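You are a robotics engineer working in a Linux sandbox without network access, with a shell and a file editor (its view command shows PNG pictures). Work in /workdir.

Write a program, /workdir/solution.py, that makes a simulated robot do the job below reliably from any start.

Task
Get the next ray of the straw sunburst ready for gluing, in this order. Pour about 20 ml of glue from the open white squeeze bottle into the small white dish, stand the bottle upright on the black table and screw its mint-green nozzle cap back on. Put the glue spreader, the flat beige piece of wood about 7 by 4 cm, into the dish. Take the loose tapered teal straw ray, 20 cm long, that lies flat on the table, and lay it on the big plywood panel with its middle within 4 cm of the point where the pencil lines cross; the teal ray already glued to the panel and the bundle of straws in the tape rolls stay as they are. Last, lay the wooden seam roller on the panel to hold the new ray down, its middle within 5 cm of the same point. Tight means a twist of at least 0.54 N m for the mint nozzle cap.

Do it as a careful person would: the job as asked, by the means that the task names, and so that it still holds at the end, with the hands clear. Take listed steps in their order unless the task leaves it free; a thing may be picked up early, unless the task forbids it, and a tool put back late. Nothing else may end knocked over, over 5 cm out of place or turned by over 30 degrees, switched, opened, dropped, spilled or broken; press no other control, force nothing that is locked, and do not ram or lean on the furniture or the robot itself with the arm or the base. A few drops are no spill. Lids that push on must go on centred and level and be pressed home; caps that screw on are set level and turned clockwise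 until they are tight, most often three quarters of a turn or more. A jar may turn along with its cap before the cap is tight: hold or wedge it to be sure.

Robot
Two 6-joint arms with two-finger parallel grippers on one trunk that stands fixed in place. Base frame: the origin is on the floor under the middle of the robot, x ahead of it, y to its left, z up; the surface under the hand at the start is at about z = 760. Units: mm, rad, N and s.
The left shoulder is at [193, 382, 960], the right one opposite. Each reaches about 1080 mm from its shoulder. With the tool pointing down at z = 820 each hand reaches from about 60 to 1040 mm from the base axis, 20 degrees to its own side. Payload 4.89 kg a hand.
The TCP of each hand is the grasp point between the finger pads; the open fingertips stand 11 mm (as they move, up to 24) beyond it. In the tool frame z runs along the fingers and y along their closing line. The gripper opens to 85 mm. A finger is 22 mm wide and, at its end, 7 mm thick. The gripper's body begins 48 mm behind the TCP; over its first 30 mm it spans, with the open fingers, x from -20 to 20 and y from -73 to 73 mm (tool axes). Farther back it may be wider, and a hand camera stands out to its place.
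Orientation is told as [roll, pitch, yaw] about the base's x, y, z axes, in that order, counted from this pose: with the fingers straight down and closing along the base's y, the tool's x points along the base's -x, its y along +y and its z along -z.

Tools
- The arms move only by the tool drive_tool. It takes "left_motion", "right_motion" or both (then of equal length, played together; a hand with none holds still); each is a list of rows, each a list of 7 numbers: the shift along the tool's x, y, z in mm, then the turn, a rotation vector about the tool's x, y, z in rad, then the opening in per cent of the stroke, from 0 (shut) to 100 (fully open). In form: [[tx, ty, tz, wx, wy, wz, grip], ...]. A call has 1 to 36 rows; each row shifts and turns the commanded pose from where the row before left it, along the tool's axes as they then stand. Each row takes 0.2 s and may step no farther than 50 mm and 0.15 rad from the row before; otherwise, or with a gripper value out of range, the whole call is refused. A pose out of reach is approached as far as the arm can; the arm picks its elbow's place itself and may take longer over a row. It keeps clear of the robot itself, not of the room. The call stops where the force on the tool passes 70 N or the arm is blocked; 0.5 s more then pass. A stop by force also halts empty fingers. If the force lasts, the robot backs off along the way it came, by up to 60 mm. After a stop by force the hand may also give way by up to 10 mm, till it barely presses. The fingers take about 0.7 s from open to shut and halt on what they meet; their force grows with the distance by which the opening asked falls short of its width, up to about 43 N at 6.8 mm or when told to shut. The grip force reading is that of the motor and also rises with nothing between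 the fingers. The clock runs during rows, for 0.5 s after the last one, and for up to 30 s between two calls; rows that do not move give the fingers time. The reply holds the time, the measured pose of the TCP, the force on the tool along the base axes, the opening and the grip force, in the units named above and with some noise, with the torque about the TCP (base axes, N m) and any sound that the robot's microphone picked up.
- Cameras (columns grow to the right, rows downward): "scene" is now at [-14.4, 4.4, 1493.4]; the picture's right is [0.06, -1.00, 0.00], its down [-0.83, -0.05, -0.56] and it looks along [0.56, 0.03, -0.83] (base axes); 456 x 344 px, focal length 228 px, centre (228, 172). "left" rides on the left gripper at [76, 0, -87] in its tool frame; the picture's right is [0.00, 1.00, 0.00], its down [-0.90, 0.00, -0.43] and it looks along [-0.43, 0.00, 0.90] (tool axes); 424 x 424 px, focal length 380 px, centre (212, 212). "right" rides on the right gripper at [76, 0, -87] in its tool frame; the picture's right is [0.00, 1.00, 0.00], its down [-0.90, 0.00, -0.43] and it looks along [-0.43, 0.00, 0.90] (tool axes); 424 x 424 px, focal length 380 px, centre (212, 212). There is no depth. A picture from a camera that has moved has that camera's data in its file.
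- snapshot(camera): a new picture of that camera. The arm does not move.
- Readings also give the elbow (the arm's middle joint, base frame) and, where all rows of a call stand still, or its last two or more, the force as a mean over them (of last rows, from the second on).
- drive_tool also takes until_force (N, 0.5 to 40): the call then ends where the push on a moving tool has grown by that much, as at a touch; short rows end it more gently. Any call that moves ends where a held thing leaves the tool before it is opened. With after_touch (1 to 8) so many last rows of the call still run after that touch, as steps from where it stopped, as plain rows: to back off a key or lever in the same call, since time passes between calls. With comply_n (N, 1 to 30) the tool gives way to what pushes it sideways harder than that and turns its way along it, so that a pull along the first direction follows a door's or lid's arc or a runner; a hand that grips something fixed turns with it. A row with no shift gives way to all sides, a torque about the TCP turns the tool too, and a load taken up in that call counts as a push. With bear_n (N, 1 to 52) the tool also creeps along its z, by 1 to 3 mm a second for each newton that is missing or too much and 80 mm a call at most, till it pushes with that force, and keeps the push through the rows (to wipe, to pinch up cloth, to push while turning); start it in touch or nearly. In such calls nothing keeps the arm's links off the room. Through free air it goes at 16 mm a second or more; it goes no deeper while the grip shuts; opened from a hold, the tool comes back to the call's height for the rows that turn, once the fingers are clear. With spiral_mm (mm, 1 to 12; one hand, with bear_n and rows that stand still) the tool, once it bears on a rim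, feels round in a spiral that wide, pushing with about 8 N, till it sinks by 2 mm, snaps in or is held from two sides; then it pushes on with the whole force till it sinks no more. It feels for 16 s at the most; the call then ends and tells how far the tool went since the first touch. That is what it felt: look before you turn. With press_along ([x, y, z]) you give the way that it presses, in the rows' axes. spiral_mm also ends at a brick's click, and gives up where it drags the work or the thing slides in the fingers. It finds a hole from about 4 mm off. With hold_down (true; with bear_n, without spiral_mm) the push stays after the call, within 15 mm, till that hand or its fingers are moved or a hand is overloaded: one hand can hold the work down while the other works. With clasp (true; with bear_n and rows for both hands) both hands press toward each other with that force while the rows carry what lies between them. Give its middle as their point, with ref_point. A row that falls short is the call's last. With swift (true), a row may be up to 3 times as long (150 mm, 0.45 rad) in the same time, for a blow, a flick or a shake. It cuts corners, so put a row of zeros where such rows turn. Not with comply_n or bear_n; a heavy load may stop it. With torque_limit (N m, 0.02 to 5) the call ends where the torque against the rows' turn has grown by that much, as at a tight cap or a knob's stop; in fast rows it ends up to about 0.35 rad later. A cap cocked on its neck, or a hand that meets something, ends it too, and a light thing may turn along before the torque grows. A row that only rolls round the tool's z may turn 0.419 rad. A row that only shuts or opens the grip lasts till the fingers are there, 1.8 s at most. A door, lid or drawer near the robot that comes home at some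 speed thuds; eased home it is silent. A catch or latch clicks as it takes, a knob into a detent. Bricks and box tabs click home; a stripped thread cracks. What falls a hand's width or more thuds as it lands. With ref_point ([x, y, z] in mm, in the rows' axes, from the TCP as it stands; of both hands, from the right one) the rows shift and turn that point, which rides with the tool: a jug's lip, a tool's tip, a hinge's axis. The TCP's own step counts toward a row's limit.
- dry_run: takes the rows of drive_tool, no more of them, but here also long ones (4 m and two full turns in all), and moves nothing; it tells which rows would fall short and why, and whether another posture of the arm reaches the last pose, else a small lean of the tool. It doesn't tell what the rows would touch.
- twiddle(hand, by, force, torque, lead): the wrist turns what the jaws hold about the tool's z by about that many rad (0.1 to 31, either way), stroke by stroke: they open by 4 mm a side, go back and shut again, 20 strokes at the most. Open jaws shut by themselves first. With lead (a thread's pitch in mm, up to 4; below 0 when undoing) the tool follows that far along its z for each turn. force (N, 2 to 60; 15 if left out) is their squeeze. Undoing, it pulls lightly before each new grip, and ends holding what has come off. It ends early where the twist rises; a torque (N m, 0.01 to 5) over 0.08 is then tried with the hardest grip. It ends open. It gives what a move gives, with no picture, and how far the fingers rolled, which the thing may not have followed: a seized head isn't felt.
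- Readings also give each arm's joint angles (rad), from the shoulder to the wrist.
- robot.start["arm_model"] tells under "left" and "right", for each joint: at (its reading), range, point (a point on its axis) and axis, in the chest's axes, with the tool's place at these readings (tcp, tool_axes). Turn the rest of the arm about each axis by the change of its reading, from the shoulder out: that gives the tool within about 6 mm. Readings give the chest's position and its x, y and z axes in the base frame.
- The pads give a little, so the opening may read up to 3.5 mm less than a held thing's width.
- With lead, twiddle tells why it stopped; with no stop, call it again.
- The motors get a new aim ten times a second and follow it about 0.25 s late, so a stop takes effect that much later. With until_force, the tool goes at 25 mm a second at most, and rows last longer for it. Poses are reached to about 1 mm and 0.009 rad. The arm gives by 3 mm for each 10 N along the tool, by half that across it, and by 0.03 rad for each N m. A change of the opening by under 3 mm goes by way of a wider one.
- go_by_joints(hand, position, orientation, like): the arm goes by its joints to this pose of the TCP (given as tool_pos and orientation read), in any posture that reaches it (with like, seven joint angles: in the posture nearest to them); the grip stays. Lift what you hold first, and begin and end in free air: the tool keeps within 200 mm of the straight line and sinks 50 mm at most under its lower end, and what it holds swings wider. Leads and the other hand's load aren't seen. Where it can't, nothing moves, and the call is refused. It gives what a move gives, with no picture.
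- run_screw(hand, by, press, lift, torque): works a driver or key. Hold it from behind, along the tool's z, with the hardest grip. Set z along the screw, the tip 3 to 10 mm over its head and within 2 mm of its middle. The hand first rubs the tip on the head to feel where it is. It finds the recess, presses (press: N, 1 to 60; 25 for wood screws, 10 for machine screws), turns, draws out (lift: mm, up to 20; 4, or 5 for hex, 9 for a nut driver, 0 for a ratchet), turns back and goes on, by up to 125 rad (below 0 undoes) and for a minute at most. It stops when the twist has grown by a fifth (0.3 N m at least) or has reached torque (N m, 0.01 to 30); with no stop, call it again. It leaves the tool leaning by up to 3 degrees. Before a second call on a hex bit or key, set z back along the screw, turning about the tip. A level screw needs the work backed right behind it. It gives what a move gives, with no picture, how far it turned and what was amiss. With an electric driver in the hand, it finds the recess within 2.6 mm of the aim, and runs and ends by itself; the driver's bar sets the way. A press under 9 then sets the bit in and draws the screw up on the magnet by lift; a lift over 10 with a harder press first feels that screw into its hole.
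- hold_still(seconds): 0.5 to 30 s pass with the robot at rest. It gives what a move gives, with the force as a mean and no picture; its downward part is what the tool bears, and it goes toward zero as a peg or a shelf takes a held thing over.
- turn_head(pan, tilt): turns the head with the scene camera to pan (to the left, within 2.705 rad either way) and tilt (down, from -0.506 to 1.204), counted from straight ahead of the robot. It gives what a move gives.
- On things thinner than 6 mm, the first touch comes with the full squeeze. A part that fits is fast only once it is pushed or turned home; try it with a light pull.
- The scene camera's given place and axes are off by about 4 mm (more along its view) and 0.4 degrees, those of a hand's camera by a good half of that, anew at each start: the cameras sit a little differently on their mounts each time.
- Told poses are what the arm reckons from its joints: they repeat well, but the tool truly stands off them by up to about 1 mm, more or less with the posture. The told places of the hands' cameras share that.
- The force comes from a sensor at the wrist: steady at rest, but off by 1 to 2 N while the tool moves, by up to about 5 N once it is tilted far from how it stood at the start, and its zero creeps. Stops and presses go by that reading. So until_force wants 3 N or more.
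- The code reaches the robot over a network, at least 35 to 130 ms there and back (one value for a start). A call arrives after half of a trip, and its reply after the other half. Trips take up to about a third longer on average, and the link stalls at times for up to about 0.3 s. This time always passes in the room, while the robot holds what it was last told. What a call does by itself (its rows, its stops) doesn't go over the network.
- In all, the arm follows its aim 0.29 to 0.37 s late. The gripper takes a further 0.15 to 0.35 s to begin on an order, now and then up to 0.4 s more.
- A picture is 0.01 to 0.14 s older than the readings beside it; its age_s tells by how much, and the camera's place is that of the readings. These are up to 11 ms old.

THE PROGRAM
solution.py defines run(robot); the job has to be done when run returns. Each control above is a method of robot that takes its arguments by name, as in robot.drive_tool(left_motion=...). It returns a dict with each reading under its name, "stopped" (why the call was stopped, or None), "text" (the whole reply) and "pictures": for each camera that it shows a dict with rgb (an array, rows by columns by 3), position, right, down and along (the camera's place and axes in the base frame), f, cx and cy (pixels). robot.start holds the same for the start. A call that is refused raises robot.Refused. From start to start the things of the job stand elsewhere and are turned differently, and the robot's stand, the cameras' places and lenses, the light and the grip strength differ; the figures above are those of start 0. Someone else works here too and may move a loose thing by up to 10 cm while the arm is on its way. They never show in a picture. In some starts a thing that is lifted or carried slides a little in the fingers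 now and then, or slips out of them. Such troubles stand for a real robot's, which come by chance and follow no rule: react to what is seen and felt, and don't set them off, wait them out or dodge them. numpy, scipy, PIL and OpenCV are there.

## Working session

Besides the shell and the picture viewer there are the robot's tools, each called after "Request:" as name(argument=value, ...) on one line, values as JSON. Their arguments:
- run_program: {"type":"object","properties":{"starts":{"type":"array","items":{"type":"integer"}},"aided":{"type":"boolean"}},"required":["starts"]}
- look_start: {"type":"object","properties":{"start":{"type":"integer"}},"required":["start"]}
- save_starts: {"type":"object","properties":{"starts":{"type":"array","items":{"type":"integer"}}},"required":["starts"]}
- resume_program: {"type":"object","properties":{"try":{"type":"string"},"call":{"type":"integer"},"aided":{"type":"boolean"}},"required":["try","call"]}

Start 0 reads:
time: 0.0
left_tool_pos: [300.6, 774.6, 1122.9]
left_orientation: [0.0, 0.0, 0.0]
left_wrist_force: [0.0, 0.0, 0.0]
left_torque: [0.0, 0.0, 0.0]
left_opening: 85.1
left_grip_force: 0.1
left_joint angles: [-1.293, -0.201, 0.0, 1.801, 1.6, 1.571, -1.293]
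left_elbow: [43.0, 337.0, 1376.0]
right_tool_pos: [474.4, 6.0, 1130.1]
right_orientation: [0.0, 0.0, 0.0]
right_wrist_force: [0.0, 0.0, 0.0]
right_torque: [0.0, 0.0, 0.0]
right_opening: 85.1
right_grip_force: 0.2
right_joint angles: [0.572, 0.206, 0.0, 1.374, 1.58, 1.571, 0.572]
right_elbow: [129.1, -367.2, 1376.0]
chest position: [0.1, -0.0, 960.0]
chest axes: [[1.0, 0.0, 0.0], [0.0, 1.0, 0.0], [0.0, 0.0, 1.0]]
head pan, tilt: [0.061, 0.977]
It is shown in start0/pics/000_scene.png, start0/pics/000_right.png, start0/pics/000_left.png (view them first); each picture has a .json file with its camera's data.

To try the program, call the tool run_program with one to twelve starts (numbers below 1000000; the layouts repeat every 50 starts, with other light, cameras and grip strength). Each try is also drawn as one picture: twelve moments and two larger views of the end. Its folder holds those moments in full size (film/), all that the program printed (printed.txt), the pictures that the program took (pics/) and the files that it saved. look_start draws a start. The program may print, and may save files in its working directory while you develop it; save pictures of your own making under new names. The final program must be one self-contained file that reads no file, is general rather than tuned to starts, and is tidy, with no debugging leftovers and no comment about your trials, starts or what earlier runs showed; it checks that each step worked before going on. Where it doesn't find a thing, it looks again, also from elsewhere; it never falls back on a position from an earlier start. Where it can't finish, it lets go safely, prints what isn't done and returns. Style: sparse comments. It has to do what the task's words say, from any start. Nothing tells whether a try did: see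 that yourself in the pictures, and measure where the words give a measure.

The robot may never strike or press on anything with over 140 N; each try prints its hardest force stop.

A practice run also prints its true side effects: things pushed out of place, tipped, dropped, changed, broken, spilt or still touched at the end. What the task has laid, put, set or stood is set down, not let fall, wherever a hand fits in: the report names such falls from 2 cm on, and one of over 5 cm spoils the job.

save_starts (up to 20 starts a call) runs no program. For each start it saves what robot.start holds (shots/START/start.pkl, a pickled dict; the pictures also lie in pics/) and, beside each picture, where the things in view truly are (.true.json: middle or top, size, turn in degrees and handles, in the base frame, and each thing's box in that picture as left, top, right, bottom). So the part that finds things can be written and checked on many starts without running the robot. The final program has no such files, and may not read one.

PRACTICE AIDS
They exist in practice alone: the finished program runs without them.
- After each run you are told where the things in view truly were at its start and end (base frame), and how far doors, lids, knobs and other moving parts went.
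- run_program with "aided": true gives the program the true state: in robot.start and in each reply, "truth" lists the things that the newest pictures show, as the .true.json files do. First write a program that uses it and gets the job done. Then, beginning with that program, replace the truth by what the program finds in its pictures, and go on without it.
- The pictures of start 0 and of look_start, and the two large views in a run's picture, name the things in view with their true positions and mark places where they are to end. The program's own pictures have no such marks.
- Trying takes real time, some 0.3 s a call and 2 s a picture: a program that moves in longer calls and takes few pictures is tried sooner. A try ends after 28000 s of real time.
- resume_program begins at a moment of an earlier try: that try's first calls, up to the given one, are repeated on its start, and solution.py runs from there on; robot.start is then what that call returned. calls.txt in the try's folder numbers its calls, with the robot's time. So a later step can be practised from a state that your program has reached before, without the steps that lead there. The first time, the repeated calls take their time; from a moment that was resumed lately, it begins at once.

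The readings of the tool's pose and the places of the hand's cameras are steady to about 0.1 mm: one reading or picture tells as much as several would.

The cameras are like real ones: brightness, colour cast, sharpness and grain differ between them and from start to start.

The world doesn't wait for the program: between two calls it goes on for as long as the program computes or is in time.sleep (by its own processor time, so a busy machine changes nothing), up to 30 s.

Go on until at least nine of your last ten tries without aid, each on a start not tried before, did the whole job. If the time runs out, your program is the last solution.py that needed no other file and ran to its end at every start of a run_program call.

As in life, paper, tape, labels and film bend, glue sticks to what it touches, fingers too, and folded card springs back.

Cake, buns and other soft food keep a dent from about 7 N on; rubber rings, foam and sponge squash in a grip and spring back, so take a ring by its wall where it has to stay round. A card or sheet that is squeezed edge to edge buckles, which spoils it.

```bash
cd /workdir; ls -laR . | head -50; cat start0/pics/*.json; nproc; free -g; python3 -c "import sys,cv2,scipy,numpy;print(sys.version,cv2.__version__,scipy.__version__,numpy.__version__)"; pip list 2>/dev/null
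```

```text
.:
total 16
drwxr-xr-x  4 agent agent 4096 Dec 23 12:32 .
drwxr-xr-x 22 root  root  4096 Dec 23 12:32 ..
drwxr-xr-x  2 agent agent 4096 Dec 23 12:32 pics
drwxr-xr-x  3 agent agent 4096 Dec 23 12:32 start0

./pics:
total 8
drwxr-xr-x 2 agent agent 4096 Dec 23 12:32 .
drwxr-xr-x 4 agent agent 4096 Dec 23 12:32 ..

./start0:
total 12
drwxr-xr-x 3 agent agent 4096 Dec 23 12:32 .
drwxr-xr-x 4 agent agent 4096 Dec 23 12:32 ..
drwxr-xr-x 2 agent agent 4096 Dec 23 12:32 pics

./start0/pics:
total 720
drwxr-xr-x 2 agent agent   4096 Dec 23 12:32 .
drwxr-xr-x 3 agent agent   4096 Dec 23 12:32 ..
-rw-r--r-- 1 agent agent    193 Jan  1  1970 000_left.json
-rw-r--r-- 1 agent agent 221423 Jan  1  1970 000_left.png
-rw-r--r-- 1 agent agent    190 Jan  1  1970 000_right.json
-rw-r--r-- 1 agent agent 230041 Jan  1  1970 000_right.png
-rw-r--r-- 1 agent agent    192 Jan  1  1970 000_scene.json
-rw-r--r-- 1 agent agent 254715 Jan  1  1970 000_scene.png
{"position": [224.8, 775.3, 1210.4], "right": [-0.0019, 1.0, -0.0008], "down": [0.9026, 0.002, 0.4305], "along": [0.4305, 0.0001, -0.9026], "f": 380.0, "cx": 212.0, "cy": 212.0, "age_s": 0.102}{"position": [399.0, 5.8, 1218.8], "right": [-0.002, 1.0, -0.0008], "down": [0.9027, 0.0021, 0.4304], "along": [0.4304, 0.0001, -0.9027], "f": 380.0, "cx": 212.0, "cy": 212.0, "age_s": 0.09}{"position": [-14.4, 4.4, 1493.4], "right": [0.0609, -0.9981, 0.0], "down": [-0.8272, -0.0505, -0.5596], "along": [0.5586, 0.0341, -0.8288], "f": 227.7, "cx": 228.0, "cy": 172.0, "age_s": 0.1}2
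               total        used        free      shared  buff/cache   available
Mem:               3           0           3           0           0           3
Swap:              0           0           0
3.13.15 (main, Aug  5 2026, 12:25:43) [GCC 15.3.0] 4.12.0 1.16.1 2.3.5
```

View /workdir/start0/pics/000_scene.png

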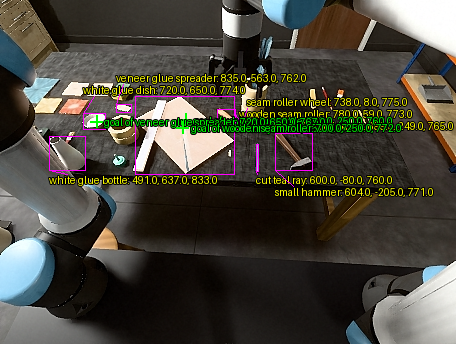

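View /workdir/start0/pics/000_right.png

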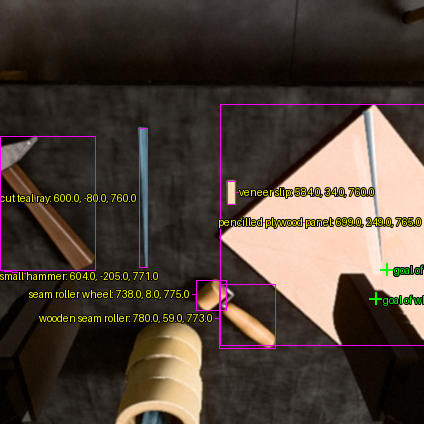

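View /workdir/start0/pics/000_left.png

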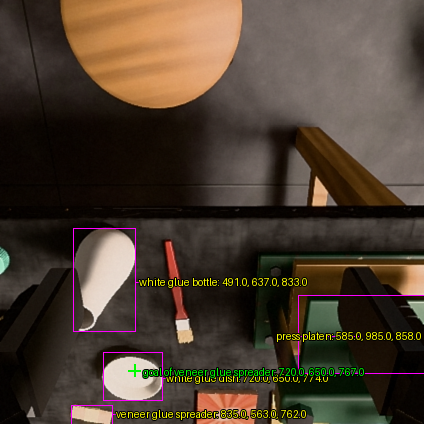

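Request:
save_starts(starts=[0,1,2,3,4,5,6,7,8,9,10,11,12,13,14,15,16,17,18,19])

```text
shots/0: start.pkl, pics/000_scene.true.json, pics/000_right.true.json, pics/000_left.true.json
shots/1: start.pkl, pics/000_scene.true.json, pics/000_right.true.json, pics/000_left.true.json
shots/2: start.pkl, pics/000_scene.true.json, pics/000_right.true.json, pics/000_left.true.json
shots/3: start.pkl, pics/000_scene.true.json, pics/000_right.true.json, pics/000_left.true.json
shots/4: start.pkl, pics/000_scene.true.json, pics/000_right.true.json, pics/000_left.true.json
shots/5: start.pkl, pics/000_scene.true.json, pics/000_right.true.json, pics/000_left.true.json
shots/6: start.pkl, pics/000_scene.true.json, pics/000_right.true.json, pics/000_left.true.json
shots/7: start.pkl, pics/000_scene.true.json, pics/000_right.true.json, pics/000_left.true.json
shots/8: start.pkl, pics/000_scene.true.json, pics/000_right.true.json, pics/000_left.true.json
shots/9: start.pkl, pics/000_scene.true.json, pics/000_right.true.json, pics/000_left.true.json
shots/10: start.pkl, pics/000_scene.true.json, pics/000_right.true.json, pics/000_left.true.json
shots/11: start.pkl, pics/000_scene.true.json, pics/000_right.true.json, pics/000_left.true.json
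shots/12: start.pkl, pics/000_scene.true.json, pics/000_right.true.json, pics/000_left.true.json
shots/13: start.pkl, pics/000_scene.true.json, pics/000_right.true.json, pics/000_left.true.json
shots/14: start.pkl, pics/000_scene.true.json, pics/000_right.true.json, pics/000_left.true.json
shots/15: start.pkl, pics/000_scene.true.json, pics/000_right.true.json, pics/000_left.true.json
shots/16: start.pkl, pics/000_scene.true.json, pics/000_right.true.json, pics/000_left.true.json
shots/17: start.pkl, pics/000_scene.true.json, pics/000_right.true.json, pics/000_left.true.json
shots/18: start.pkl, pics/000_scene.true.json, pics/000_right.true.json, pics/000_left.true.json
shots/19: start.pkl, pics/000_scene.true.json, pics/000_right.true.json, pics/000_left.true.json
```

Request:
save_starts(starts=[20,21,22,23,24,25,26,27,28,29,30,31,32,33,34,35,36,37,38,39])

```text
shots/20: start.pkl, pics/000_scene.true.json, pics/000_right.true.json, pics/000_left.true.json
shots/21: start.pkl, pics/000_scene.true.json, pics/000_right.true.json, pics/000_left.true.json
shots/22: start.pkl, pics/000_scene.true.json, pics/000_right.true.json, pics/000_left.true.json
shots/23: start.pkl, pics/000_scene.true.json, pics/000_right.true.json, pics/000_left.true.json
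shots/24: start.pkl, pics/000_scene.true.json, pics/000_right.true.json, pics/000_left.true.json
shots/25: start.pkl, pics/000_scene.true.json, pics/000_right.true.json, pics/000_left.true.json
shots/26: start.pkl, pics/000_scene.true.json, pics/000_right.true.json, pics/000_left.true.json
shots/27: start.pkl, pics/000_scene.true.json, pics/000_right.true.json, pics/000_left.true.json
shots/28: start.pkl, pics/000_scene.true.json, pics/000_right.true.json, pics/000_left.true.json
shots/29: start.pkl, pics/000_scene.true.json, pics/000_right.true.json, pics/000_left.true.json
shots/30: start.pkl, pics/000_scene.true.json, pics/000_right.true.json, pics/000_left.true.json
shots/31: start.pkl, pics/000_scene.true.json, pics/000_right.true.json, pics/000_left.true.json
shots/32: start.pkl, pics/000_scene.true.json, pics/000_right.true.json, pics/000_left.true.json
shots/33: start.pkl, pics/000_scene.true.json, pics/000_right.true.json, pics/000_left.true.json
shots/34: start.pkl, pics/000_scene.true.json, pics/000_right.true.json, pics/000_left.true.json
shots/35: start.pkl, pics/000_scene.true.json, pics/000_right.true.json, pics/000_left.true.json
shots/36: start.pkl, pics/000_scene.true.json, pics/000_right.true.json, pics/000_left.true.json
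shots/37: start.pkl, pics/000_scene.true.json, pics/000_right.true.json, pics/000_left.true.json
shots/38: start.pkl, pics/000_scene.true.json, pics/000_right.true.json, pics/000_left.true.json
shots/39: start.pkl, pics/000_scene.true.json, pics/000_right.true.json, pics/000_left.true.json
```

```bash
cd /workdir; ls -R shots/0; cat shots/0/pics/*.true.json; python3 -c "
import pickle
d=pickle.load(open('shots/0/start.pkl','rb'))
for k,v in d.items():
    if k=='pictures':
        for c,p in v.items(): print(c,{a:(b if a!='rgb' else b.shape) for a,b in p.items()})
    else: print(k,repr(v))
"
```

```text
shots/0:
pics
start.pkl

shots/0/pics:
000_left.json
000_left.png
000_left.true.json
000_right.json
000_right.png
000_right.true.json
000_scene.json
000_scene.png
000_scene.true.json
{"time_s": 0.0, "things": [{"name": "white glue bottle", "centre": [491.0, 637.0, 833.0], "size": [71.0, 71.0, 146.0], "yaw": 23.0, "tilt": 0, "foot_top_z": [760.0, 906.0], "box": [73, 228, 135, 331]}, {"name": "white glue dish", "centre": [720.0, 650.0, 774.0], "size": [94.0, 92.0, 27.0], "yaw": 90.0, "tilt": 0, "foot_top_z": [760.0, 787.0], "box": [103, 352, 162, 400]}, {"name": "black work table", "top": [760.0, 250.0, 760.0], "size": [1800.0, 580.0], "yaw": 90.0}, {"name": "veneer glue spreader", "centre": [835.0, 563.0, 762.0], "size": [68.0, 32.0, 4.0], "yaw": 73.0, "tilt": 0, "foot_top_z": [760.0, 764.0], "box": [71, 405, 112, 424]}, {"name": "cut teal ray", "centre": [600.0, -80.0, 760.0], "corners": [[500.0, -80.0, 760.0], [700.0, -85.0, 760.0], [700.0, -84.0, 760.0], [500.0, -71.0, 760.0]], "top_z": 760.0, "own_corners": [[700.0, -84.0, 760.0], [500.0, -71.0, 760.0], [500.0, -80.0, 760.0], [700.0, -85.0, 760.0]], "lies_open": 1.0}, {"name": "pencilled plywood panel", "centre": [699.0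, 249.0, 765.0], "size": [250.0, 402.0, 9.0], "yaw": 135.0, "tilt": 0, "foot_top_z": [760.0, 769.0]}, {"name": "wooden seam roller", "centre": [780.0, 59.0, 773.0], "size": [38.0, 137.0, 26.0], "yaw": 135.0, "tilt": 1, "foot_top_z": [759.0, 788.0]}, {"name": "veneer slip", "centre": [584.0, 34.0, 760.0], "size": [9.0, 32.0, 1.0], "yaw": 92.0, "tilt": 0, "foot_top_z": [760.0, 761.0]}, {"name": "press platen", "centre": [585.0, 985.0, 858.0], "moves": "slides", "axis": [0.0, 0.0, -1.0], "now": 0.0, "shut_open": [0.0, 58.0], "box": [298, 295, 424, 373]}, {"name": "seam roller wheel", "centre": [738.0, 8.0, 775.0], "moves": "turns", "axis": [-0.71, 0.71, 0.0], "pivot": [738.0, 8.0, 775.0], "now": -1.4, "shut_open": [0.0, 360.0]}, {"name": "small hammer", "centre": [604.0, -205.0, 771.0], "size": [187.0, 86.0, 24.0], "yaw": 28.0, "tilt": 1, "foot_top_z": [757.0, 784.0]}]}{"time_s": 0.0, "things": [{"name": "white glue bottle", "centre": [491.0, 637.0, 833.0], "size": [71.0, 71.0, 146.0], "yaw": 23.0, "tilt": 0, "foot_top_z": [760.0, 906.0]}, {"name": "white glue dish", "centre": [720.0, 650.0, 774.0], "size": [94.0, 92.0, 27.0], "yaw": 90.0, "tilt": 0, "foot_top_z": [760.0, 787.0]}, {"name": "black work table", "top": [760.0, 250.0, 760.0], "size": [1800.0, 580.0], "yaw": 90.0}, {"name": "veneer glue spreader", "centre": [835.0, 563.0, 762.0], "size": [68.0, 32.0, 4.0], "yaw": 73.0, "tilt": 0, "foot_top_z": [760.0, 764.0]}, {"name": "cut teal ray", "centre": [600.0, -80.0, 760.0], "corners": [[500.0, -80.0, 760.0], [700.0, -85.0, 760.0], [700.0, -84.0, 760.0], [500.0, -71.0, 760.0]], "top_z": 760.0, "own_corners": [[700.0, -84.0, 760.0], [500.0, -71.0, 760.0], [500.0, -80.0, 760.0], [700.0, -85.0, 760.0]], "lies_open": 1.0, "box": [139, 128, 147, 267]}, {"name": "pencilled plywood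 panel", "centre": [699.0, 249.0, 765.0], "size": [250.0, 402.0, 9.0], "yaw": 135.0, "tilt": 0, "foot_top_z": [760.0, 769.0], "box": [220, 104, 424, 345]}, {"name": "wooden seam roller", "centre": [780.0, 59.0, 773.0], "size": [38.0, 137.0, 26.0], "yaw": 135.0, "tilt": 1, "foot_top_z": [759.0, 788.0], "box": [219, 284, 275, 348]}, {"name": "veneer slip", "centre": [584.0, 34.0, 760.0], "size": [9.0, 32.0, 1.0], "yaw": 92.0, "tilt": 0, "foot_top_z": [760.0, 761.0], "box": [227, 181, 235, 204]}, {"name": "press platen", "centre": [585.0, 985.0, 858.0], "moves": "slides", "axis": [0.0, 0.0, -1.0], "now": 0.0, "shut_open": [0.0, 58.0]}, {"name": "seam roller wheel", "centre": [738.0, 8.0, 775.0], "moves": "turns", "axis": [-0.71, 0.71, 0.0], "pivot": [738.0, 8.0, 775.0], "now": -1.4, "shut_open": [0.0, 360.0], "box": [196, 280, 226, 310]}, {"name": "small hammer", "centre": [604.0, -205.0, 771.0], "size": [187.0, 86.0, 24.0], "yaw": 28.0, "tilt": 1, "foot_top_z": [757.0, 784.0], "box": [0, 136, 95, 270]}]}{"time_s": 0.0, "things": [{"name": "white glue bottle", "centre": [491.0, 637.0, 833.0], "size": [71.0, 71.0, 146.0], "yaw": 23.0, "tilt": 0, "foot_top_z": [760.0, 906.0], "box": [49, 136, 85, 170]}, {"name": "white glue dish", "centre": [720.0, 650.0, 774.0], "size": [94.0, 92.0, 27.0], "yaw": 90.0, "tilt": 0, "foot_top_z": [760.0, 787.0], "box": [83, 113, 105, 129]}, {"name": "black work table", "top": [760.0, 250.0, 760.0], "size": [1800.0, 580.0], "yaw": 90.0}, {"name": "veneer glue spreader", "centre": [835.0, 563.0, 762.0], "size": [68.0, 32.0, 4.0], "yaw": 73.0, "tilt": 0, "foot_top_z": [760.0, 764.0], "box": [116, 104, 131, 112]}, {"name": "cut teal ray", "centre": [600.0, -80.0, 760.0], "corners": [[500.0, -80.0, 760.0], [700.0, -85.0, 760.0], [700.0, -84.0, 760.0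], [500.0, -71.0, 760.0]], "top_z": 760.0, "own_corners": [[700.0, -84.0, 760.0], [500.0, -71.0, 760.0], [500.0, -80.0, 760.0], [700.0, -85.0, 760.0]], "lies_open": 1.0, "box": [256, 144, 258, 171]}, {"name": "pencilled plywood panel", "centre": [699.0, 249.0, 765.0], "size": [250.0, 402.0, 9.0], "yaw": 135.0, "tilt": 0, "foot_top_z": [760.0, 769.0], "box": [135, 96, 234, 174]}, {"name": "wooden seam roller", "centre": [780.0, 59.0, 773.0], "size": [38.0, 137.0, 26.0], "yaw": 135.0, "tilt": 1, "foot_top_z": [759.0, 788.0], "box": [217, 109, 235, 127]}, {"name": "veneer slip", "centre": [584.0, 34.0, 760.0], "size": [9.0, 32.0, 1.0], "yaw": 92.0, "tilt": 0, "foot_top_z": [760.0, 761.0]}, {"name": "press platen", "centre": [585.0, 985.0, 858.0], "moves": "slides", "axis": [0.0, 0.0, -1.0], "now": 0.0, "shut_open": [0.0, 58.0]}, {"name": "seam roller wheel", "centre": [738.0, 8.0, 775.0], "moves": "turns", "axis": [-0.71, 0.71, 0.0], "pivot": [738.0, 8.0, 775.0], "now": -1.4, "shut_open": [0.0, 360.0], "box": [233, 120, 243, 129]}, {"name": "small hammer", "centre": [604.0, -205.0, 771.0], "size": [187.0, 86.0, 24.0], "yaw": 28.0, "tilt": 1, "foot_top_z": [757.0, 784.0], "box": [275, 133, 312, 170]}]}stopped None
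text 'time: 0.0\nleft_tool_pos: [300.6, 774.6, 1122.9]\nleft_orientation: [0.0, 0.0, 0.0]\nleft_wrist_force: [0.0, 0.0, 0.0]\nleft_torque: [0.0, 0.0, 0.0]\nleft_opening: 85.1\nleft_grip_force: 0.1\nleft_joint angles: [-1.293, -0.201, 0.0, 1.801, 1.6, 1.571, -1.293]\nleft_elbow: [43.0, 337.0, 1376.0]\nright_tool_pos: [474.4, 6.0, 1130.1]\nright_orientation: [0.0, 0.0, 0.0]\nright_wrist_force: [0.0, 0.0, 0.0]\nright_torque: [0.0, 0.0, 0.0]\nright_opening: 85.1\nright_grip_force: 0.2\nright_joint angles: [0.572, 0.206, 0.0, 1.374, 1.58, 1.571, 0.572]\nright_elbow: [129.1, -367.2, 1376.0]\nchest position: [0.1, -0.0, 960.0]\nchest axes: [[1.0, 0.0, 0.0], [0.0, 1.0, 0.0], [0.0, 0.0, 1.0]]\nhead pan, tilt: [0.061, 0.977]'
time 0.0
left_tool_pos [300.6, 774.6, 1122.9]
left_orientation [0.0, 0.0, 0.0]
left_wrist_force [0.0, 0.0, 0.0]
left_torque [0.0, 0.0, 0.0]
left_opening 85.1
left_grip_force 0.1
left_joint angles [-1.293, -0.201, 0.0, 1.801, 1.6, 1.571, -1.293]
left_elbow [43.0, 337.0, 1376.0]
right_tool_pos [474.4, 6.0, 1130.1]
right_orientation [0.0, 0.0, 0.0]
right_wrist_force [0.0, 0.0, 0.0]
right_torque [0.0, 0.0, 0.0]
right_opening 85.1
right_grip_force 0.2
right_joint angles [0.572, 0.206, 0.0, 1.374, 1.58, 1.571, 0.572]
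right_elbow [129.1, -367.2, 1376.0]
chest position [0.1, -0.0, 960.0]
chest axes [[1.0, 0.0, 0.0], [0.0, 1.0, 0.0], [0.0, 0.0, 1.0]]
head pan, tilt [0.061, 0.977]
scene {'position': array([ -14.4,    4.4, 1493.4]), 'right': array([ 0.0609, -0.9981,  0.    ]), 'down': array([-0.8272, -0.0505, -0.5596]), 'along': array([ 0.5586,  0.0341, -0.8288]), 'f': 227.7, 'cx': 228.0, 'cy': 172.0, 'age_s': 0.1, 'rgb': (344, 456, 3)}
right {'position': array([ 399. ,    5.8, 1218.8]), 'right': array([-2.e-03,  1.e+00, -8.e-04]), 'down': array([0.9027, 0.0021, 0.4304]), 'along': array([ 4.304e-01,  1.000e-04, -9.027e-01]), 'f': 380.0, 'cx': 212.0, 'cy': 212.0, 'age_s': 0.09, 'rgb': (424, 424, 3)}
left {'position': array([ 224.8,  775.3, 1210.4]), 'right': array([-1.9e-03,  1.0e+00, -8.0e-04]), 'down': array([0.9026, 0.002 , 0.4305]), 'along': array([ 4.305e-01,  1.000e-04, -9.026e-01]), 'f': 380.0, 'cx': 212.0, 'cy': 212.0, 'age_s': 0.102, 'rgb': (424, 424, 3)}
arm_model {'left': {'at': [-1.29277, -0.20089, 0.0, 1.80101, 1.60029, 1.5708, -1.29277], 'range': [[-2.96706, 2.96706], [-1.65806, 1.95477], [0.0, 0.0], [0.03491, 2.86234], [-1.15192, 4.76475], [-2.96706, 2.96706], [-3.05433, 3.05433]], 'point': [[60.0, 420.0, 0.0], [192.7, 382.1, 0.0], [192.7, 382.1, 0.0], [43.5, 336.5, 416.5], [151.0, 713.3, 404.9], [273.1, 678.5, 404.9], [300.6, 774.6, 304.9]], 'axis': [[0.0, 0.0, -1.0], [-0.9616, 0.2745, 0.0], [0.0, 0.0, 0.0], [-0.9616, 0.2745, 0.0], [0.9616, -0.2745, 0.0], [0.2745, 0.9616, 0.0001], [-0.0001, -0.0001, 1.0]], 'slides': [False, False, False, False, False, False, False], 'tcp': [300.6, 774.7, 162.9], 'tool_axes': [[-1.0, 0.0, -0.0001], [0.0, 1.0, 0.0001], [0.0001, 0.0001, -1.0]]}, 'right': {'at': [0.57212, 0.2063, 0.0, 1.37375, 1.58005, 1.57097, 0.57194], 'range': [[-2.96706, 2.96706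], [-1.65806, 1.95477], [0.0, 0.0], [0.03491, 2.86234], [-1.15192, 4.76475], [-2.96706, 2.96706], [-3.05433, 3.05433]], 'point': [[60.0, -420.0, 0.0], [-14.7, -304.0, 0.0], [-14.7, -304.0, 0.0], [129.4, -367.0, 416.0], [459.0, -154.8, 412.4], [390.2, -48.0, 412.4], [474.3, 6.1, 312.4]], 'axis': [[0.0, 0.0, 1.0], [-0.5414, 0.8408, 0.0], [0.0, 0.0, 0.0], [-0.5414, 0.8408, 0.0], [0.5414, -0.8408, 0.0], [-0.8408, -0.5414, 0.0], [0.0001, -0.0001, -1.0]], 'slides': [False, False, False, False, False, False, False], 'tcp': [474.3, 6.1, 170.3], 'tool_axes': [[-1.0, -0.0001, -0.0001], [-0.0001, 1.0, -0.0001], [0.0001, -0.0001, -1.0]]}}
```

Request:
save_starts(starts=[40,41,42,43,44,45,46,47,48,49])

```text
shots/40: start.pkl, pics/000_scene.true.json, pics/000_right.true.json, pics/000_left.true.json
shots/41: start.pkl, pics/000_scene.true.json, pics/000_right.true.json, pics/000_left.true.json
shots/42: start.pkl, pics/000_scene.true.json, pics/000_right.true.json, pics/000_left.true.json
shots/43: start.pkl, pics/000_scene.true.json, pics/000_right.true.json, pics/000_left.true.json
shots/44: start.pkl, pics/000_scene.true.json, pics/000_right.true.json, pics/000_left.true.json
shots/45: start.pkl, pics/000_scene.true.json, pics/000_right.true.json, pics/000_left.true.json
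shots/46: start.pkl, pics/000_scene.true.json, pics/000_right.true.json, pics/000_left.true.json
shots/47: start.pkl, pics/000_scene.true.json, pics/000_right.true.json, pics/000_left.true.json
shots/48: start.pkl, pics/000_scene.true.json, pics/000_right.true.json, pics/000_left.true.json
shots/49: start.pkl, pics/000_scene.true.json, pics/000_right.true.json, pics/000_left.true.json
```

```bash
cd /workdir; mkdir -p tmp; cat > tools.py <<'E'
import pickle,json,numpy as np,cv2
from PIL import Image
def load(s): return pickle.load(open(f'shots/{s}/start.pkl','rb'))
def truth(s):
    return {t['name']:t for t in json.load(open(f'shots/{s}/pics/000_scene.true.json'))['things']}
def sheet(ims,cols,path,scale=1):
    ims=[cv2.resize(np.ascontiguousarray(i),None,fx=scale,fy=scale,interpolation=cv2.INTER_CUBIC) if scale!=1 else i for i in ims]
    h=max(i.shape[0] for i in ims);w=max(i.shape[1] for i in ims)
    rows=(len(ims)+cols-1)//cols
    o=np.zeros((rows*h,cols*w,3),np.uint8)
    for k,i in enumerate(ims):
        if i.ndim==2:i=np.dstack([i]*3)
        o[k//cols*h:k//cols*h+i.shape[0],k%cols*w:k%cols*w+i.shape[1]]=i
    Image.fromarray(o).save(path)
E
python3 -c "
from tools import *
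d=load(0)
sheet([d['pictures']['scene']['rgb']],1,'tmp/a.png',3)
sheet([d['pictures'][c]['rgb'] for c in ('left','right')],2,'tmp/b.png',2)
"
```

```text
(no output)
```

View /workdir/tmp/a.png

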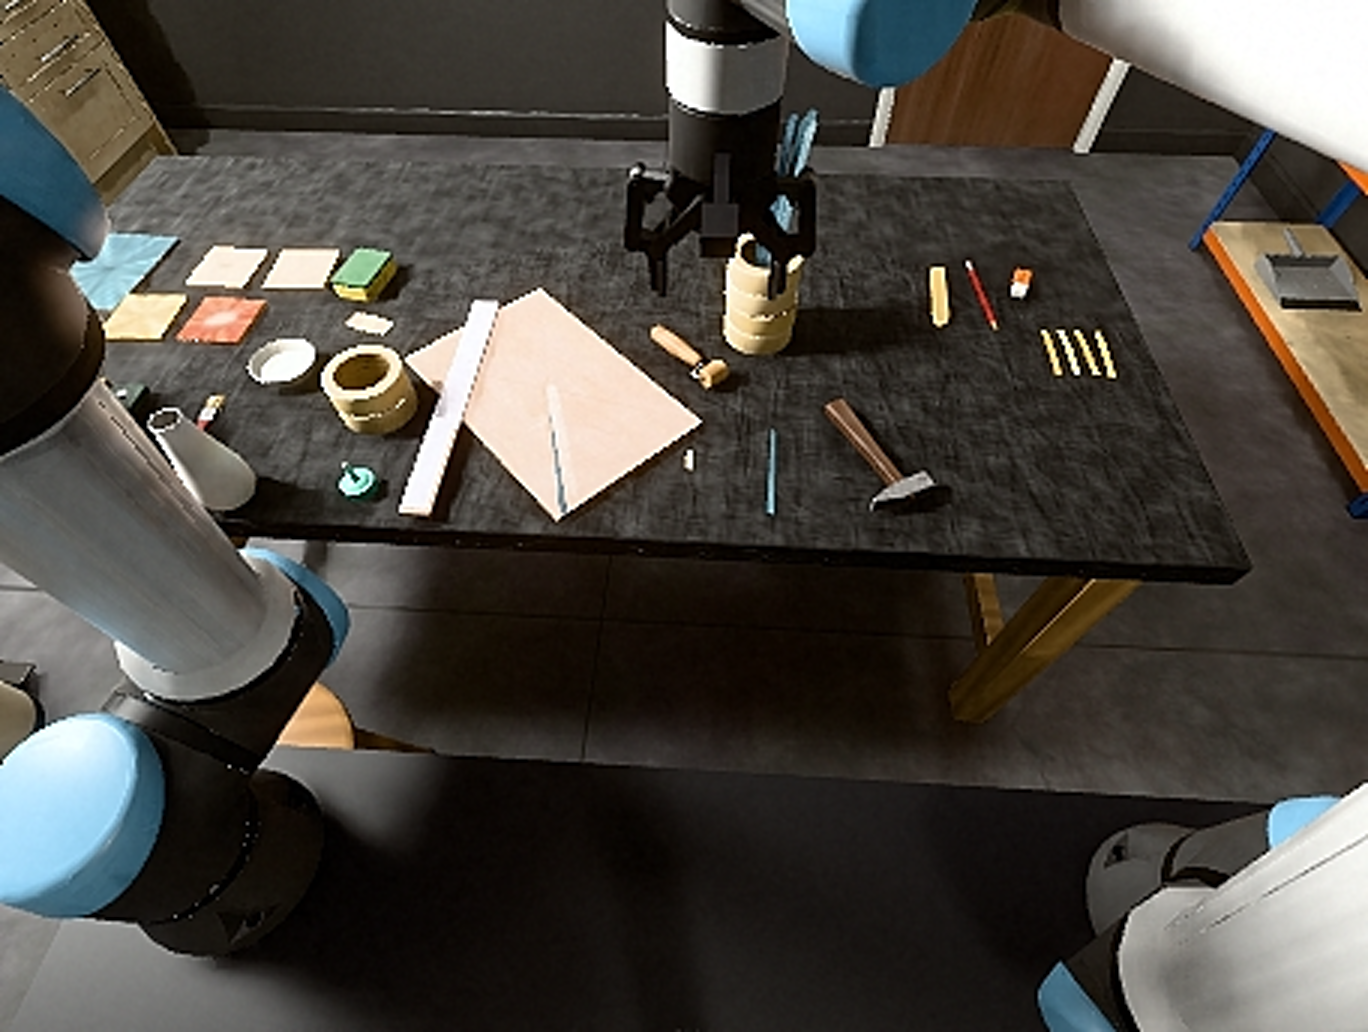

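View /workdir/tmp/b.png

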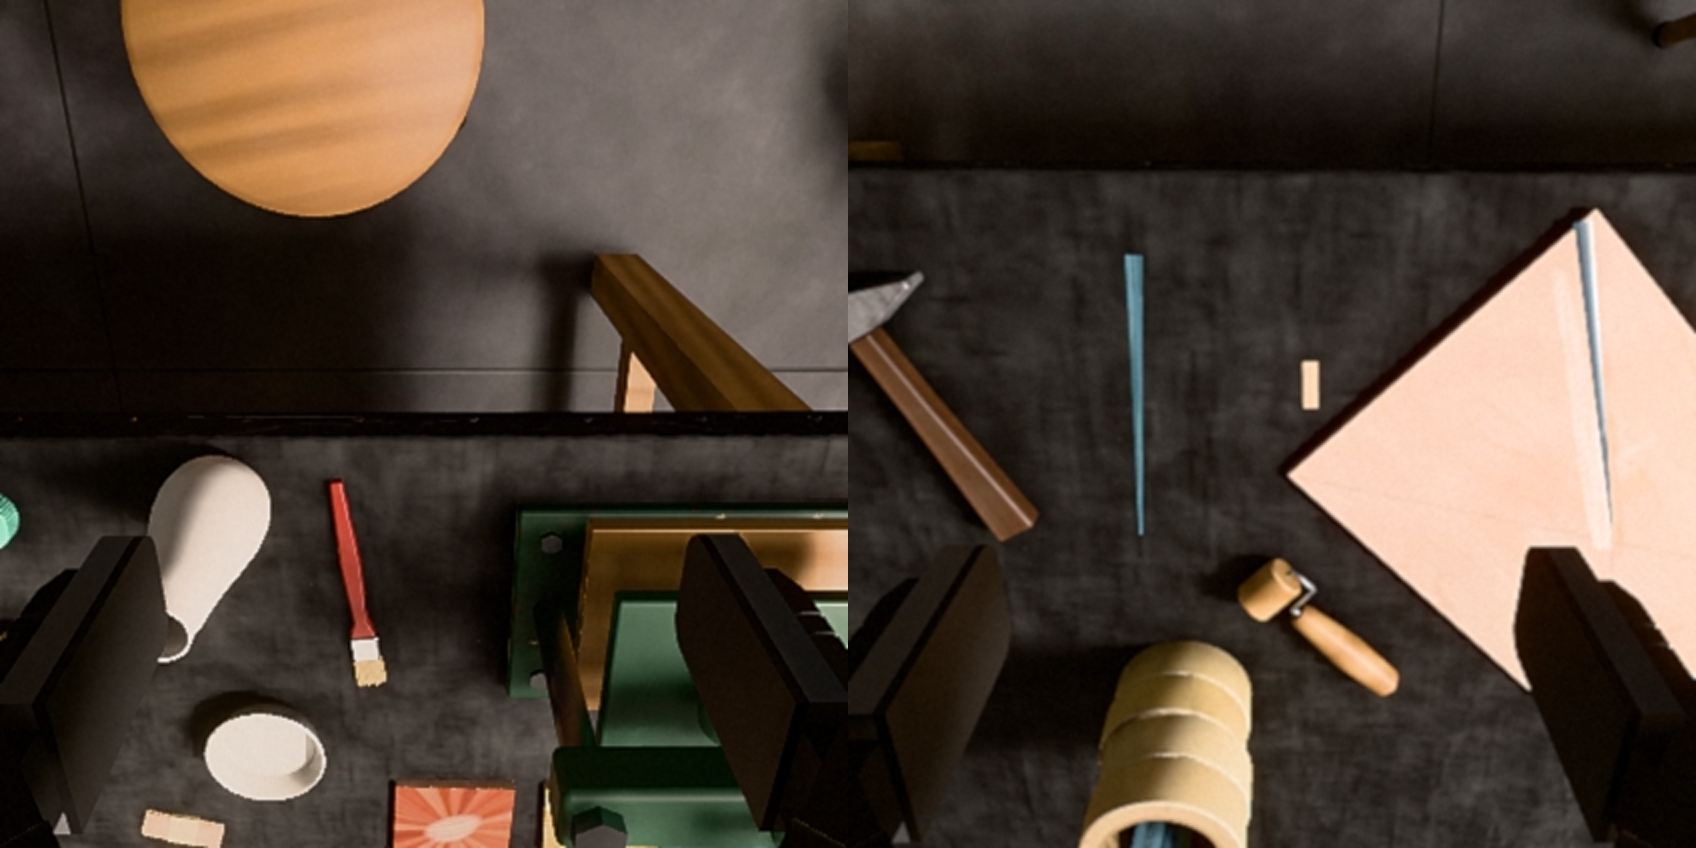

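```bash
cd /workdir; python3 -c "
from tools import *
names=set()
for s in range(50):
    t=truth(s); d=load(s); names|=set(t)
    f=lambda n:(' '.join('%4d'%v for v in t[n].get('centre',t[n].get('top'))[:2])+' %4d'%t[n].get('yaw',0)) if n in t else '-'
    print(s,'|'.join(f(n) for n in ['white glue bottle','white glue dish','veneer glue spreader','cut teal ray','pencilled plywood panel','wooden seam roller','black work table','press platen','small hammer']), t['black work table']['top'][2])
print(names)
for s in range(0,50,4):
    d=load(s);print(s,d['left_tool_pos'],d['right_tool_pos'],d['left_orientation'],d['right_orientation'],d['chest position'],d['head pan, tilt'],[d['pictures'][c]['f'] for c in d['pictures']])
sheet([load(s)['pictures']['scene']['rgb'][30:230] for s in range(1,13)],3,'tmp/a.png',1.4)
"
```

```text
0  491  637   23| 720  650   90| 835  563   73| 600  -80    0| 699  249  135| 780   59  135| 760  250   90| 585  985    0| 604 -205   28 760.0
1  518  602  -37| 720  650   90| 834  580 -140| 600  -80    0| 699  249  135| 780   59  135| 760  250   90|-|- 760.0
2  614  620  -49| 727  635  -89| 850  575  -90| 650  -80    0| 749  249  135| 830   59  135| 810  250   90|-|- 760.0
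3  486  466   22| 757  577   76| 796  457  150| 600 -180    0| 699  149  135| 780  -41  135| 760  150   90|-|- 760.0
4  561  575 -158| 678  570   95| 848  514   88| 600 -130    0| 699  199  135| 780    9  135| 760  200   90|-|- 760.0
5  570  591  148| 716  618  113| 732  489 -108| 550 -130    0| 649  199  135| 569  -96   93| 710  200   90|-|- 760.0
6  500  644   24| 667  639    1| 819  582 -164| 600  -80    0| 699  249  135| 780   59  135| 760  250   90|-|- 760.0
7  521  593 -158| 706  591  174| 821  500 -128| 600 -130    0| 699  199  135| 780    9  135| 760  200   90|-|- 760.0
8  534  632 -157| 688  643   87| 807  621   66| 600  -80    0| 699  249  135| 780   59  135| 760  250   90|-|- 760.0
9  487  565 -145| 659  570   93| 825  534   96| 600 -130    0| 699  199  135| 780    9  135| 760  200   90| 585  935    0|- 760.0
10  441  594   74| 704  655  120| 783  544  -19| 550  -80    0| 649  249  135| 730   59  135| 710  250   90|-|- 760.0
11  434  507  -77| 670  600   90| 771  574   32| 550 -130    0| 649  199  135| 730    9  135| 710  200   90|-|- 760.0
12  565  805   20| 659  629   98| 765  610  129| 550  -80    0| 649  249  135| 730   59  135| 710  250   90|-|- 760.0
13  647  616 -111| 797  645   60|1011  516 -178| 650  -80    0| 749  249  135| 830   59  135| 810  250   90|-| 654 -205   28 760.0
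14  523  565  -29| 741  583 -102| 894  475   -2| 600 -130    0| 699  199  135| 780    9  135| 760  200   90|-|- 760.0
15  514  524  -99| 781  599 -152| 810  480   90| 600 -130    0| 699  199  135| 780    9  135| 760  200   90|-|- 760.0
16  528  509   69| 787  564  -80| 810  430   90| 600 -180    0| 699  149  135| 780  -41  135| 760  150   90|-|- 760.0
17  531  623    4| 764  646  158| 803  530  123| 600  -80    0| 699  249  135| 780   59  135| 760  250   90|-|- 760.0
18  594  616  -99| 756  684 -178| 858  612   88| 600  -80    0| 699  249  135| 780   59  135| 760  250   90|-|- 760.0
19  498  514 -144| 754  578    7| 790  432   98| 600 -180    0| 699  149  135| 570 -136  -94| 760  150   90|-|- 760.0
20  519  645  106| 644  617   92| 785  599   -3| 550  -80    0| 649  249  135| 730   59  135| 710  250   90| 535  985    0|- 760.0
21  532  462  172| 660  535  104| 833  496   30| 600 -180    0| 699  149  135|1000   34 -152| 760  150   90|-|- 760.0
22  559  517 -152| 780  537   97| 810  430   90| 600 -180    0| 699  149  135| 986   -1   19| 760  150   90|-|- 760.0
23  535  517 -175| 786  551  -39| 810  430   90| 600 -180    0| 699  149  135| 780  -41  135| 760  150   90|-|- 760.0
24  538  448  167| 851  558  -94| 874  430 -124| 650 -180    0| 749  149  135| 830  -41  135| 810  150   90|-|- 760.0
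25  534  498   94| 770  600   90| 870  543   87| 650 -130    0| 749  199  135| 845 -235   73| 810  200   90|-| 654 -255   28 760.0
26  595  523  100| 770  550   90| 882  529   42| 650 -180    0| 749  149  135| 830  -41  135| 810  150   90| 635  885    0|- 760.0
27  430  622   79| 670  650   90| 787  633  -41| 550  -80    0| 649  249  135| 730   59  135| 710  250   90|-|- 760.0
28  601  649    0| 787  649 -174| 823  536  131| 650  -80    0| 749  249  135| 830   59  135| 810  250   90|-| 654 -205   28 760.0
29  523  582   53| 700  615   37| 760  480   90| 550 -130    0| 649  199  135| 730    9  135| 710  200   90|-|- 760.0
30  487  502  -97| 743  546 -152| 936  402  127| 550 -180    0| 649  149  135| 730  -41  135| 710  150   90|-|- 760.0
31  459  531  -23| 640  533   -8| 779  508  131| 550 -180    0| 649  149  135| 602 -134  -85| 710  150   90| 535  885    0|- 760.0
32  541  525  179| 727  528  -75| 894  452   83| 650 -180    0| 749  149  135| 830  -41  135| 810  150   90|-|- 760.0
33  550  536  -31| 798  619  156| 835  498  107| 650 -130    0| 749  199  135| 830    9  135| 810  200   90|-| 654 -255   28 760.0
34  508  543 -159| 720  550   90| 814  532   -7| 600 -180    0| 699  149  135| 622 -139  -98| 760  150   90| 585  885    0|- 760.0
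35  600  590   51| 720  600   90| 839  485  107| 600 -130    0| 699  199  135| 780    9  135| 760  200   90|-|- 760.0
36  585  496  -82| 725  577  103| 825  480  -55| 650 -130    0| 749  199  135| 830    9  135| 810  200   90|-|- 760.0
37  609  645  -80| 720  650   90| 820  539  -41| 600  -80    0| 699  249  135| 780   59  135| 760  250   90|-|- 760.0
38  524  595 -137| 720  650   90| 835  617 -178| 600  -80    0| 699  249  135| 976  144    2| 760  250   90|-|- 760.0
39  544  482  101| 713  529  171| 865  484 -180| 650 -180    0| 749  149  135| 830  -41  135| 810  150   90|-|- 760.0
40  587  447   86| 843  575   94| 869  457 -169| 650 -180    0| 749  149  135| 830  -41  135| 810  150   90|-|- 760.0
41  470  606   68| 738  672  -65| 766  569  167| 550  -80    0| 649  249  135| 963  130   48| 710  250   90|-|- 760.0
42  502  639  -25| 706  652 -152| 723  537   21| 550  -80    0| 649  249  135| 730   59  135| 710  250   90|-|- 760.0
43  522  529   57| 765  557  -19| 826  444 -146| 600 -180    0| 699  149  135| 780  -41  135| 760  150   90|-|- 760.0
44  468  564 -167| 687  659 -155| 801  573  -92| 550  -80    0| 649  249  135| 730   59  135| 710  250   90|-|- 760.0
45  568  573  -89| 720  600   90| 833  547  -98| 600 -130    0| 699  199  135| 780    9  135| 760  200   90| 585  935    0|- 760.0
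46  492  563   18| 801  612  -32| 877  463   -4| 600 -130    0| 699  199  135| 584  -79  -97| 760  200   90|-|- 760.0
47  490  614  107| 670  650   90| 790  626 -125| 550  -80    0| 649  249  135| 730   59  135| 710  250   90|-|- 760.0
48  609  574  110| 720  600   90| 836  556   60| 600 -130    0| 699  199  135| 780    9  135| 760  200   90|-|- 760.0
49  471  509 -124| 721  544 -157| 760  430   90| 550 -180    0| 649  149  135| 730  -41  135| 710  150   90| 535  885    0|- 760.0
{'cut teal ray', 'wooden seam roller', 'white straightedge', 'black work table', 'long teal straw', 'white glue bottle', 'veneer glue spreader', 'press platen', 'press hand wheel', 'seam roller wheel', 'pencilled plywood panel', 'veneer slip', 'white glue dish', 'red glue brush', 'masking tape roll', 'small hammer', 'mint nozzle cap', 'straw sliver'}
0 [300.6, 774.6, 1122.9] [474.4, 6.0, 1130.1] [0.0, 0.0, 0.0] [0.0, 0.0, 0.0] [0.1, -0.0, 960.0] [0.061, 0.977] [227.7, 380.0, 380.0]
4 [553.9, 526.3, 1069.0] [471.7, 46.3, 1110.1] [0.0, 0.0, 0.0] [0.0, 0.0, 0.002] [-0.0, 0.0, 960.0] [-0.037, 0.885] [197.9, 380.0, 380.0]
8 [331.5, 511.3, 1095.3] [559.6, 30.7, 1079.8] [0.0, 0.0, 0.0] [0.0, -0.002, 0.0] [0.3, 0.1, 960.1] [0.051, 0.902] [231.5, 380.0, 380.0]
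12 [425.7, 487.0, 1060.1] [554.8, 77.6, 1044.3] [0.0, -0.002, 0.0] [0.0, 0.0, 0.0] [0.2, -0.1, 960.0] [0.063, 0.867] [209.3, 380.0, 380.0]
16 [476.6, 419.2, 1075.6] [474.4, -3.2, 1121.4] [0.0, 0.0, 0.0] [0.0, -0.002, 0.0] [0.0, -0.1, 960.1] [-0.086, 0.761] [199.8, 380.0, 380.0]
20 [292.5, 766.5, 1045.0] [469.9, 64.9, 1105.3] [-0.003, -0.002, -0.002] [0.0, 0.0, 0.002] [0.1, -0.2, 960.0] [0.096, 1.042] [188.2, 380.0, 380.0]
24 [593.1, 507.8, 1132.3] [556.3, -69.0, 1083.8] [0.0, 0.0, 0.0] [0.0, 0.0, 0.0] [-0.0, 0.0, 959.9] [-0.112, 0.754] [224.3, 380.0, 380.0]
28 [356.9, 541.6, 1144.7] [474.3, -0.6, 1115.0] [0.0, 0.0, 0.0] [0.0, 0.0, 0.0] [0.1, -0.0, 960.0] [0.005, 0.628] [171.0, 380.0, 380.0]
32 [453.8, 454.5, 1122.4] [471.8, -46.4, 1140.3] [-0.004, -0.002, -0.002] [0.0, 0.0, 0.0] [0.1, -0.0, 959.8] [-0.061, 0.979] [204.2, 380.0, 380.0]
36 [485.4, 535.2, 1050.2] [472.9, 31.8, 1144.3] [0.0, 0.0, 0.0] [0.0, 0.0, 0.0] [0.3, -0.1, 959.9] [-0.077, 0.738] [205.4, 380.0, 380.0]
40 [522.5, 510.5, 1054.9] [473.3, -28.1, 1132.8] [0.0, 0.0, 0.0] [0.0, 0.0, 0.002] [-0.1, -0.1, 960.0] [-0.063, 0.888] [181.3, 380.0, 380.0]
44 [409.7, 500.4, 1064.8] [473.0, 34.3, 1124.0] [0.0, -0.002, 0.002] [0.0, 0.0, 0.0] [-0.1, 0.3, 959.8] [0.035, 0.909] [171.7, 380.0, 380.0]
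48 [434.2, 494.2, 1130.1] [474.2, 13.1, 1098.4] [0.0, 0.0, 0.0] [0.0, 0.0, 0.0] [0.1, 0.2, 959.7] [-0.035, 0.897] [207.2, 380.0, 380.0]
```

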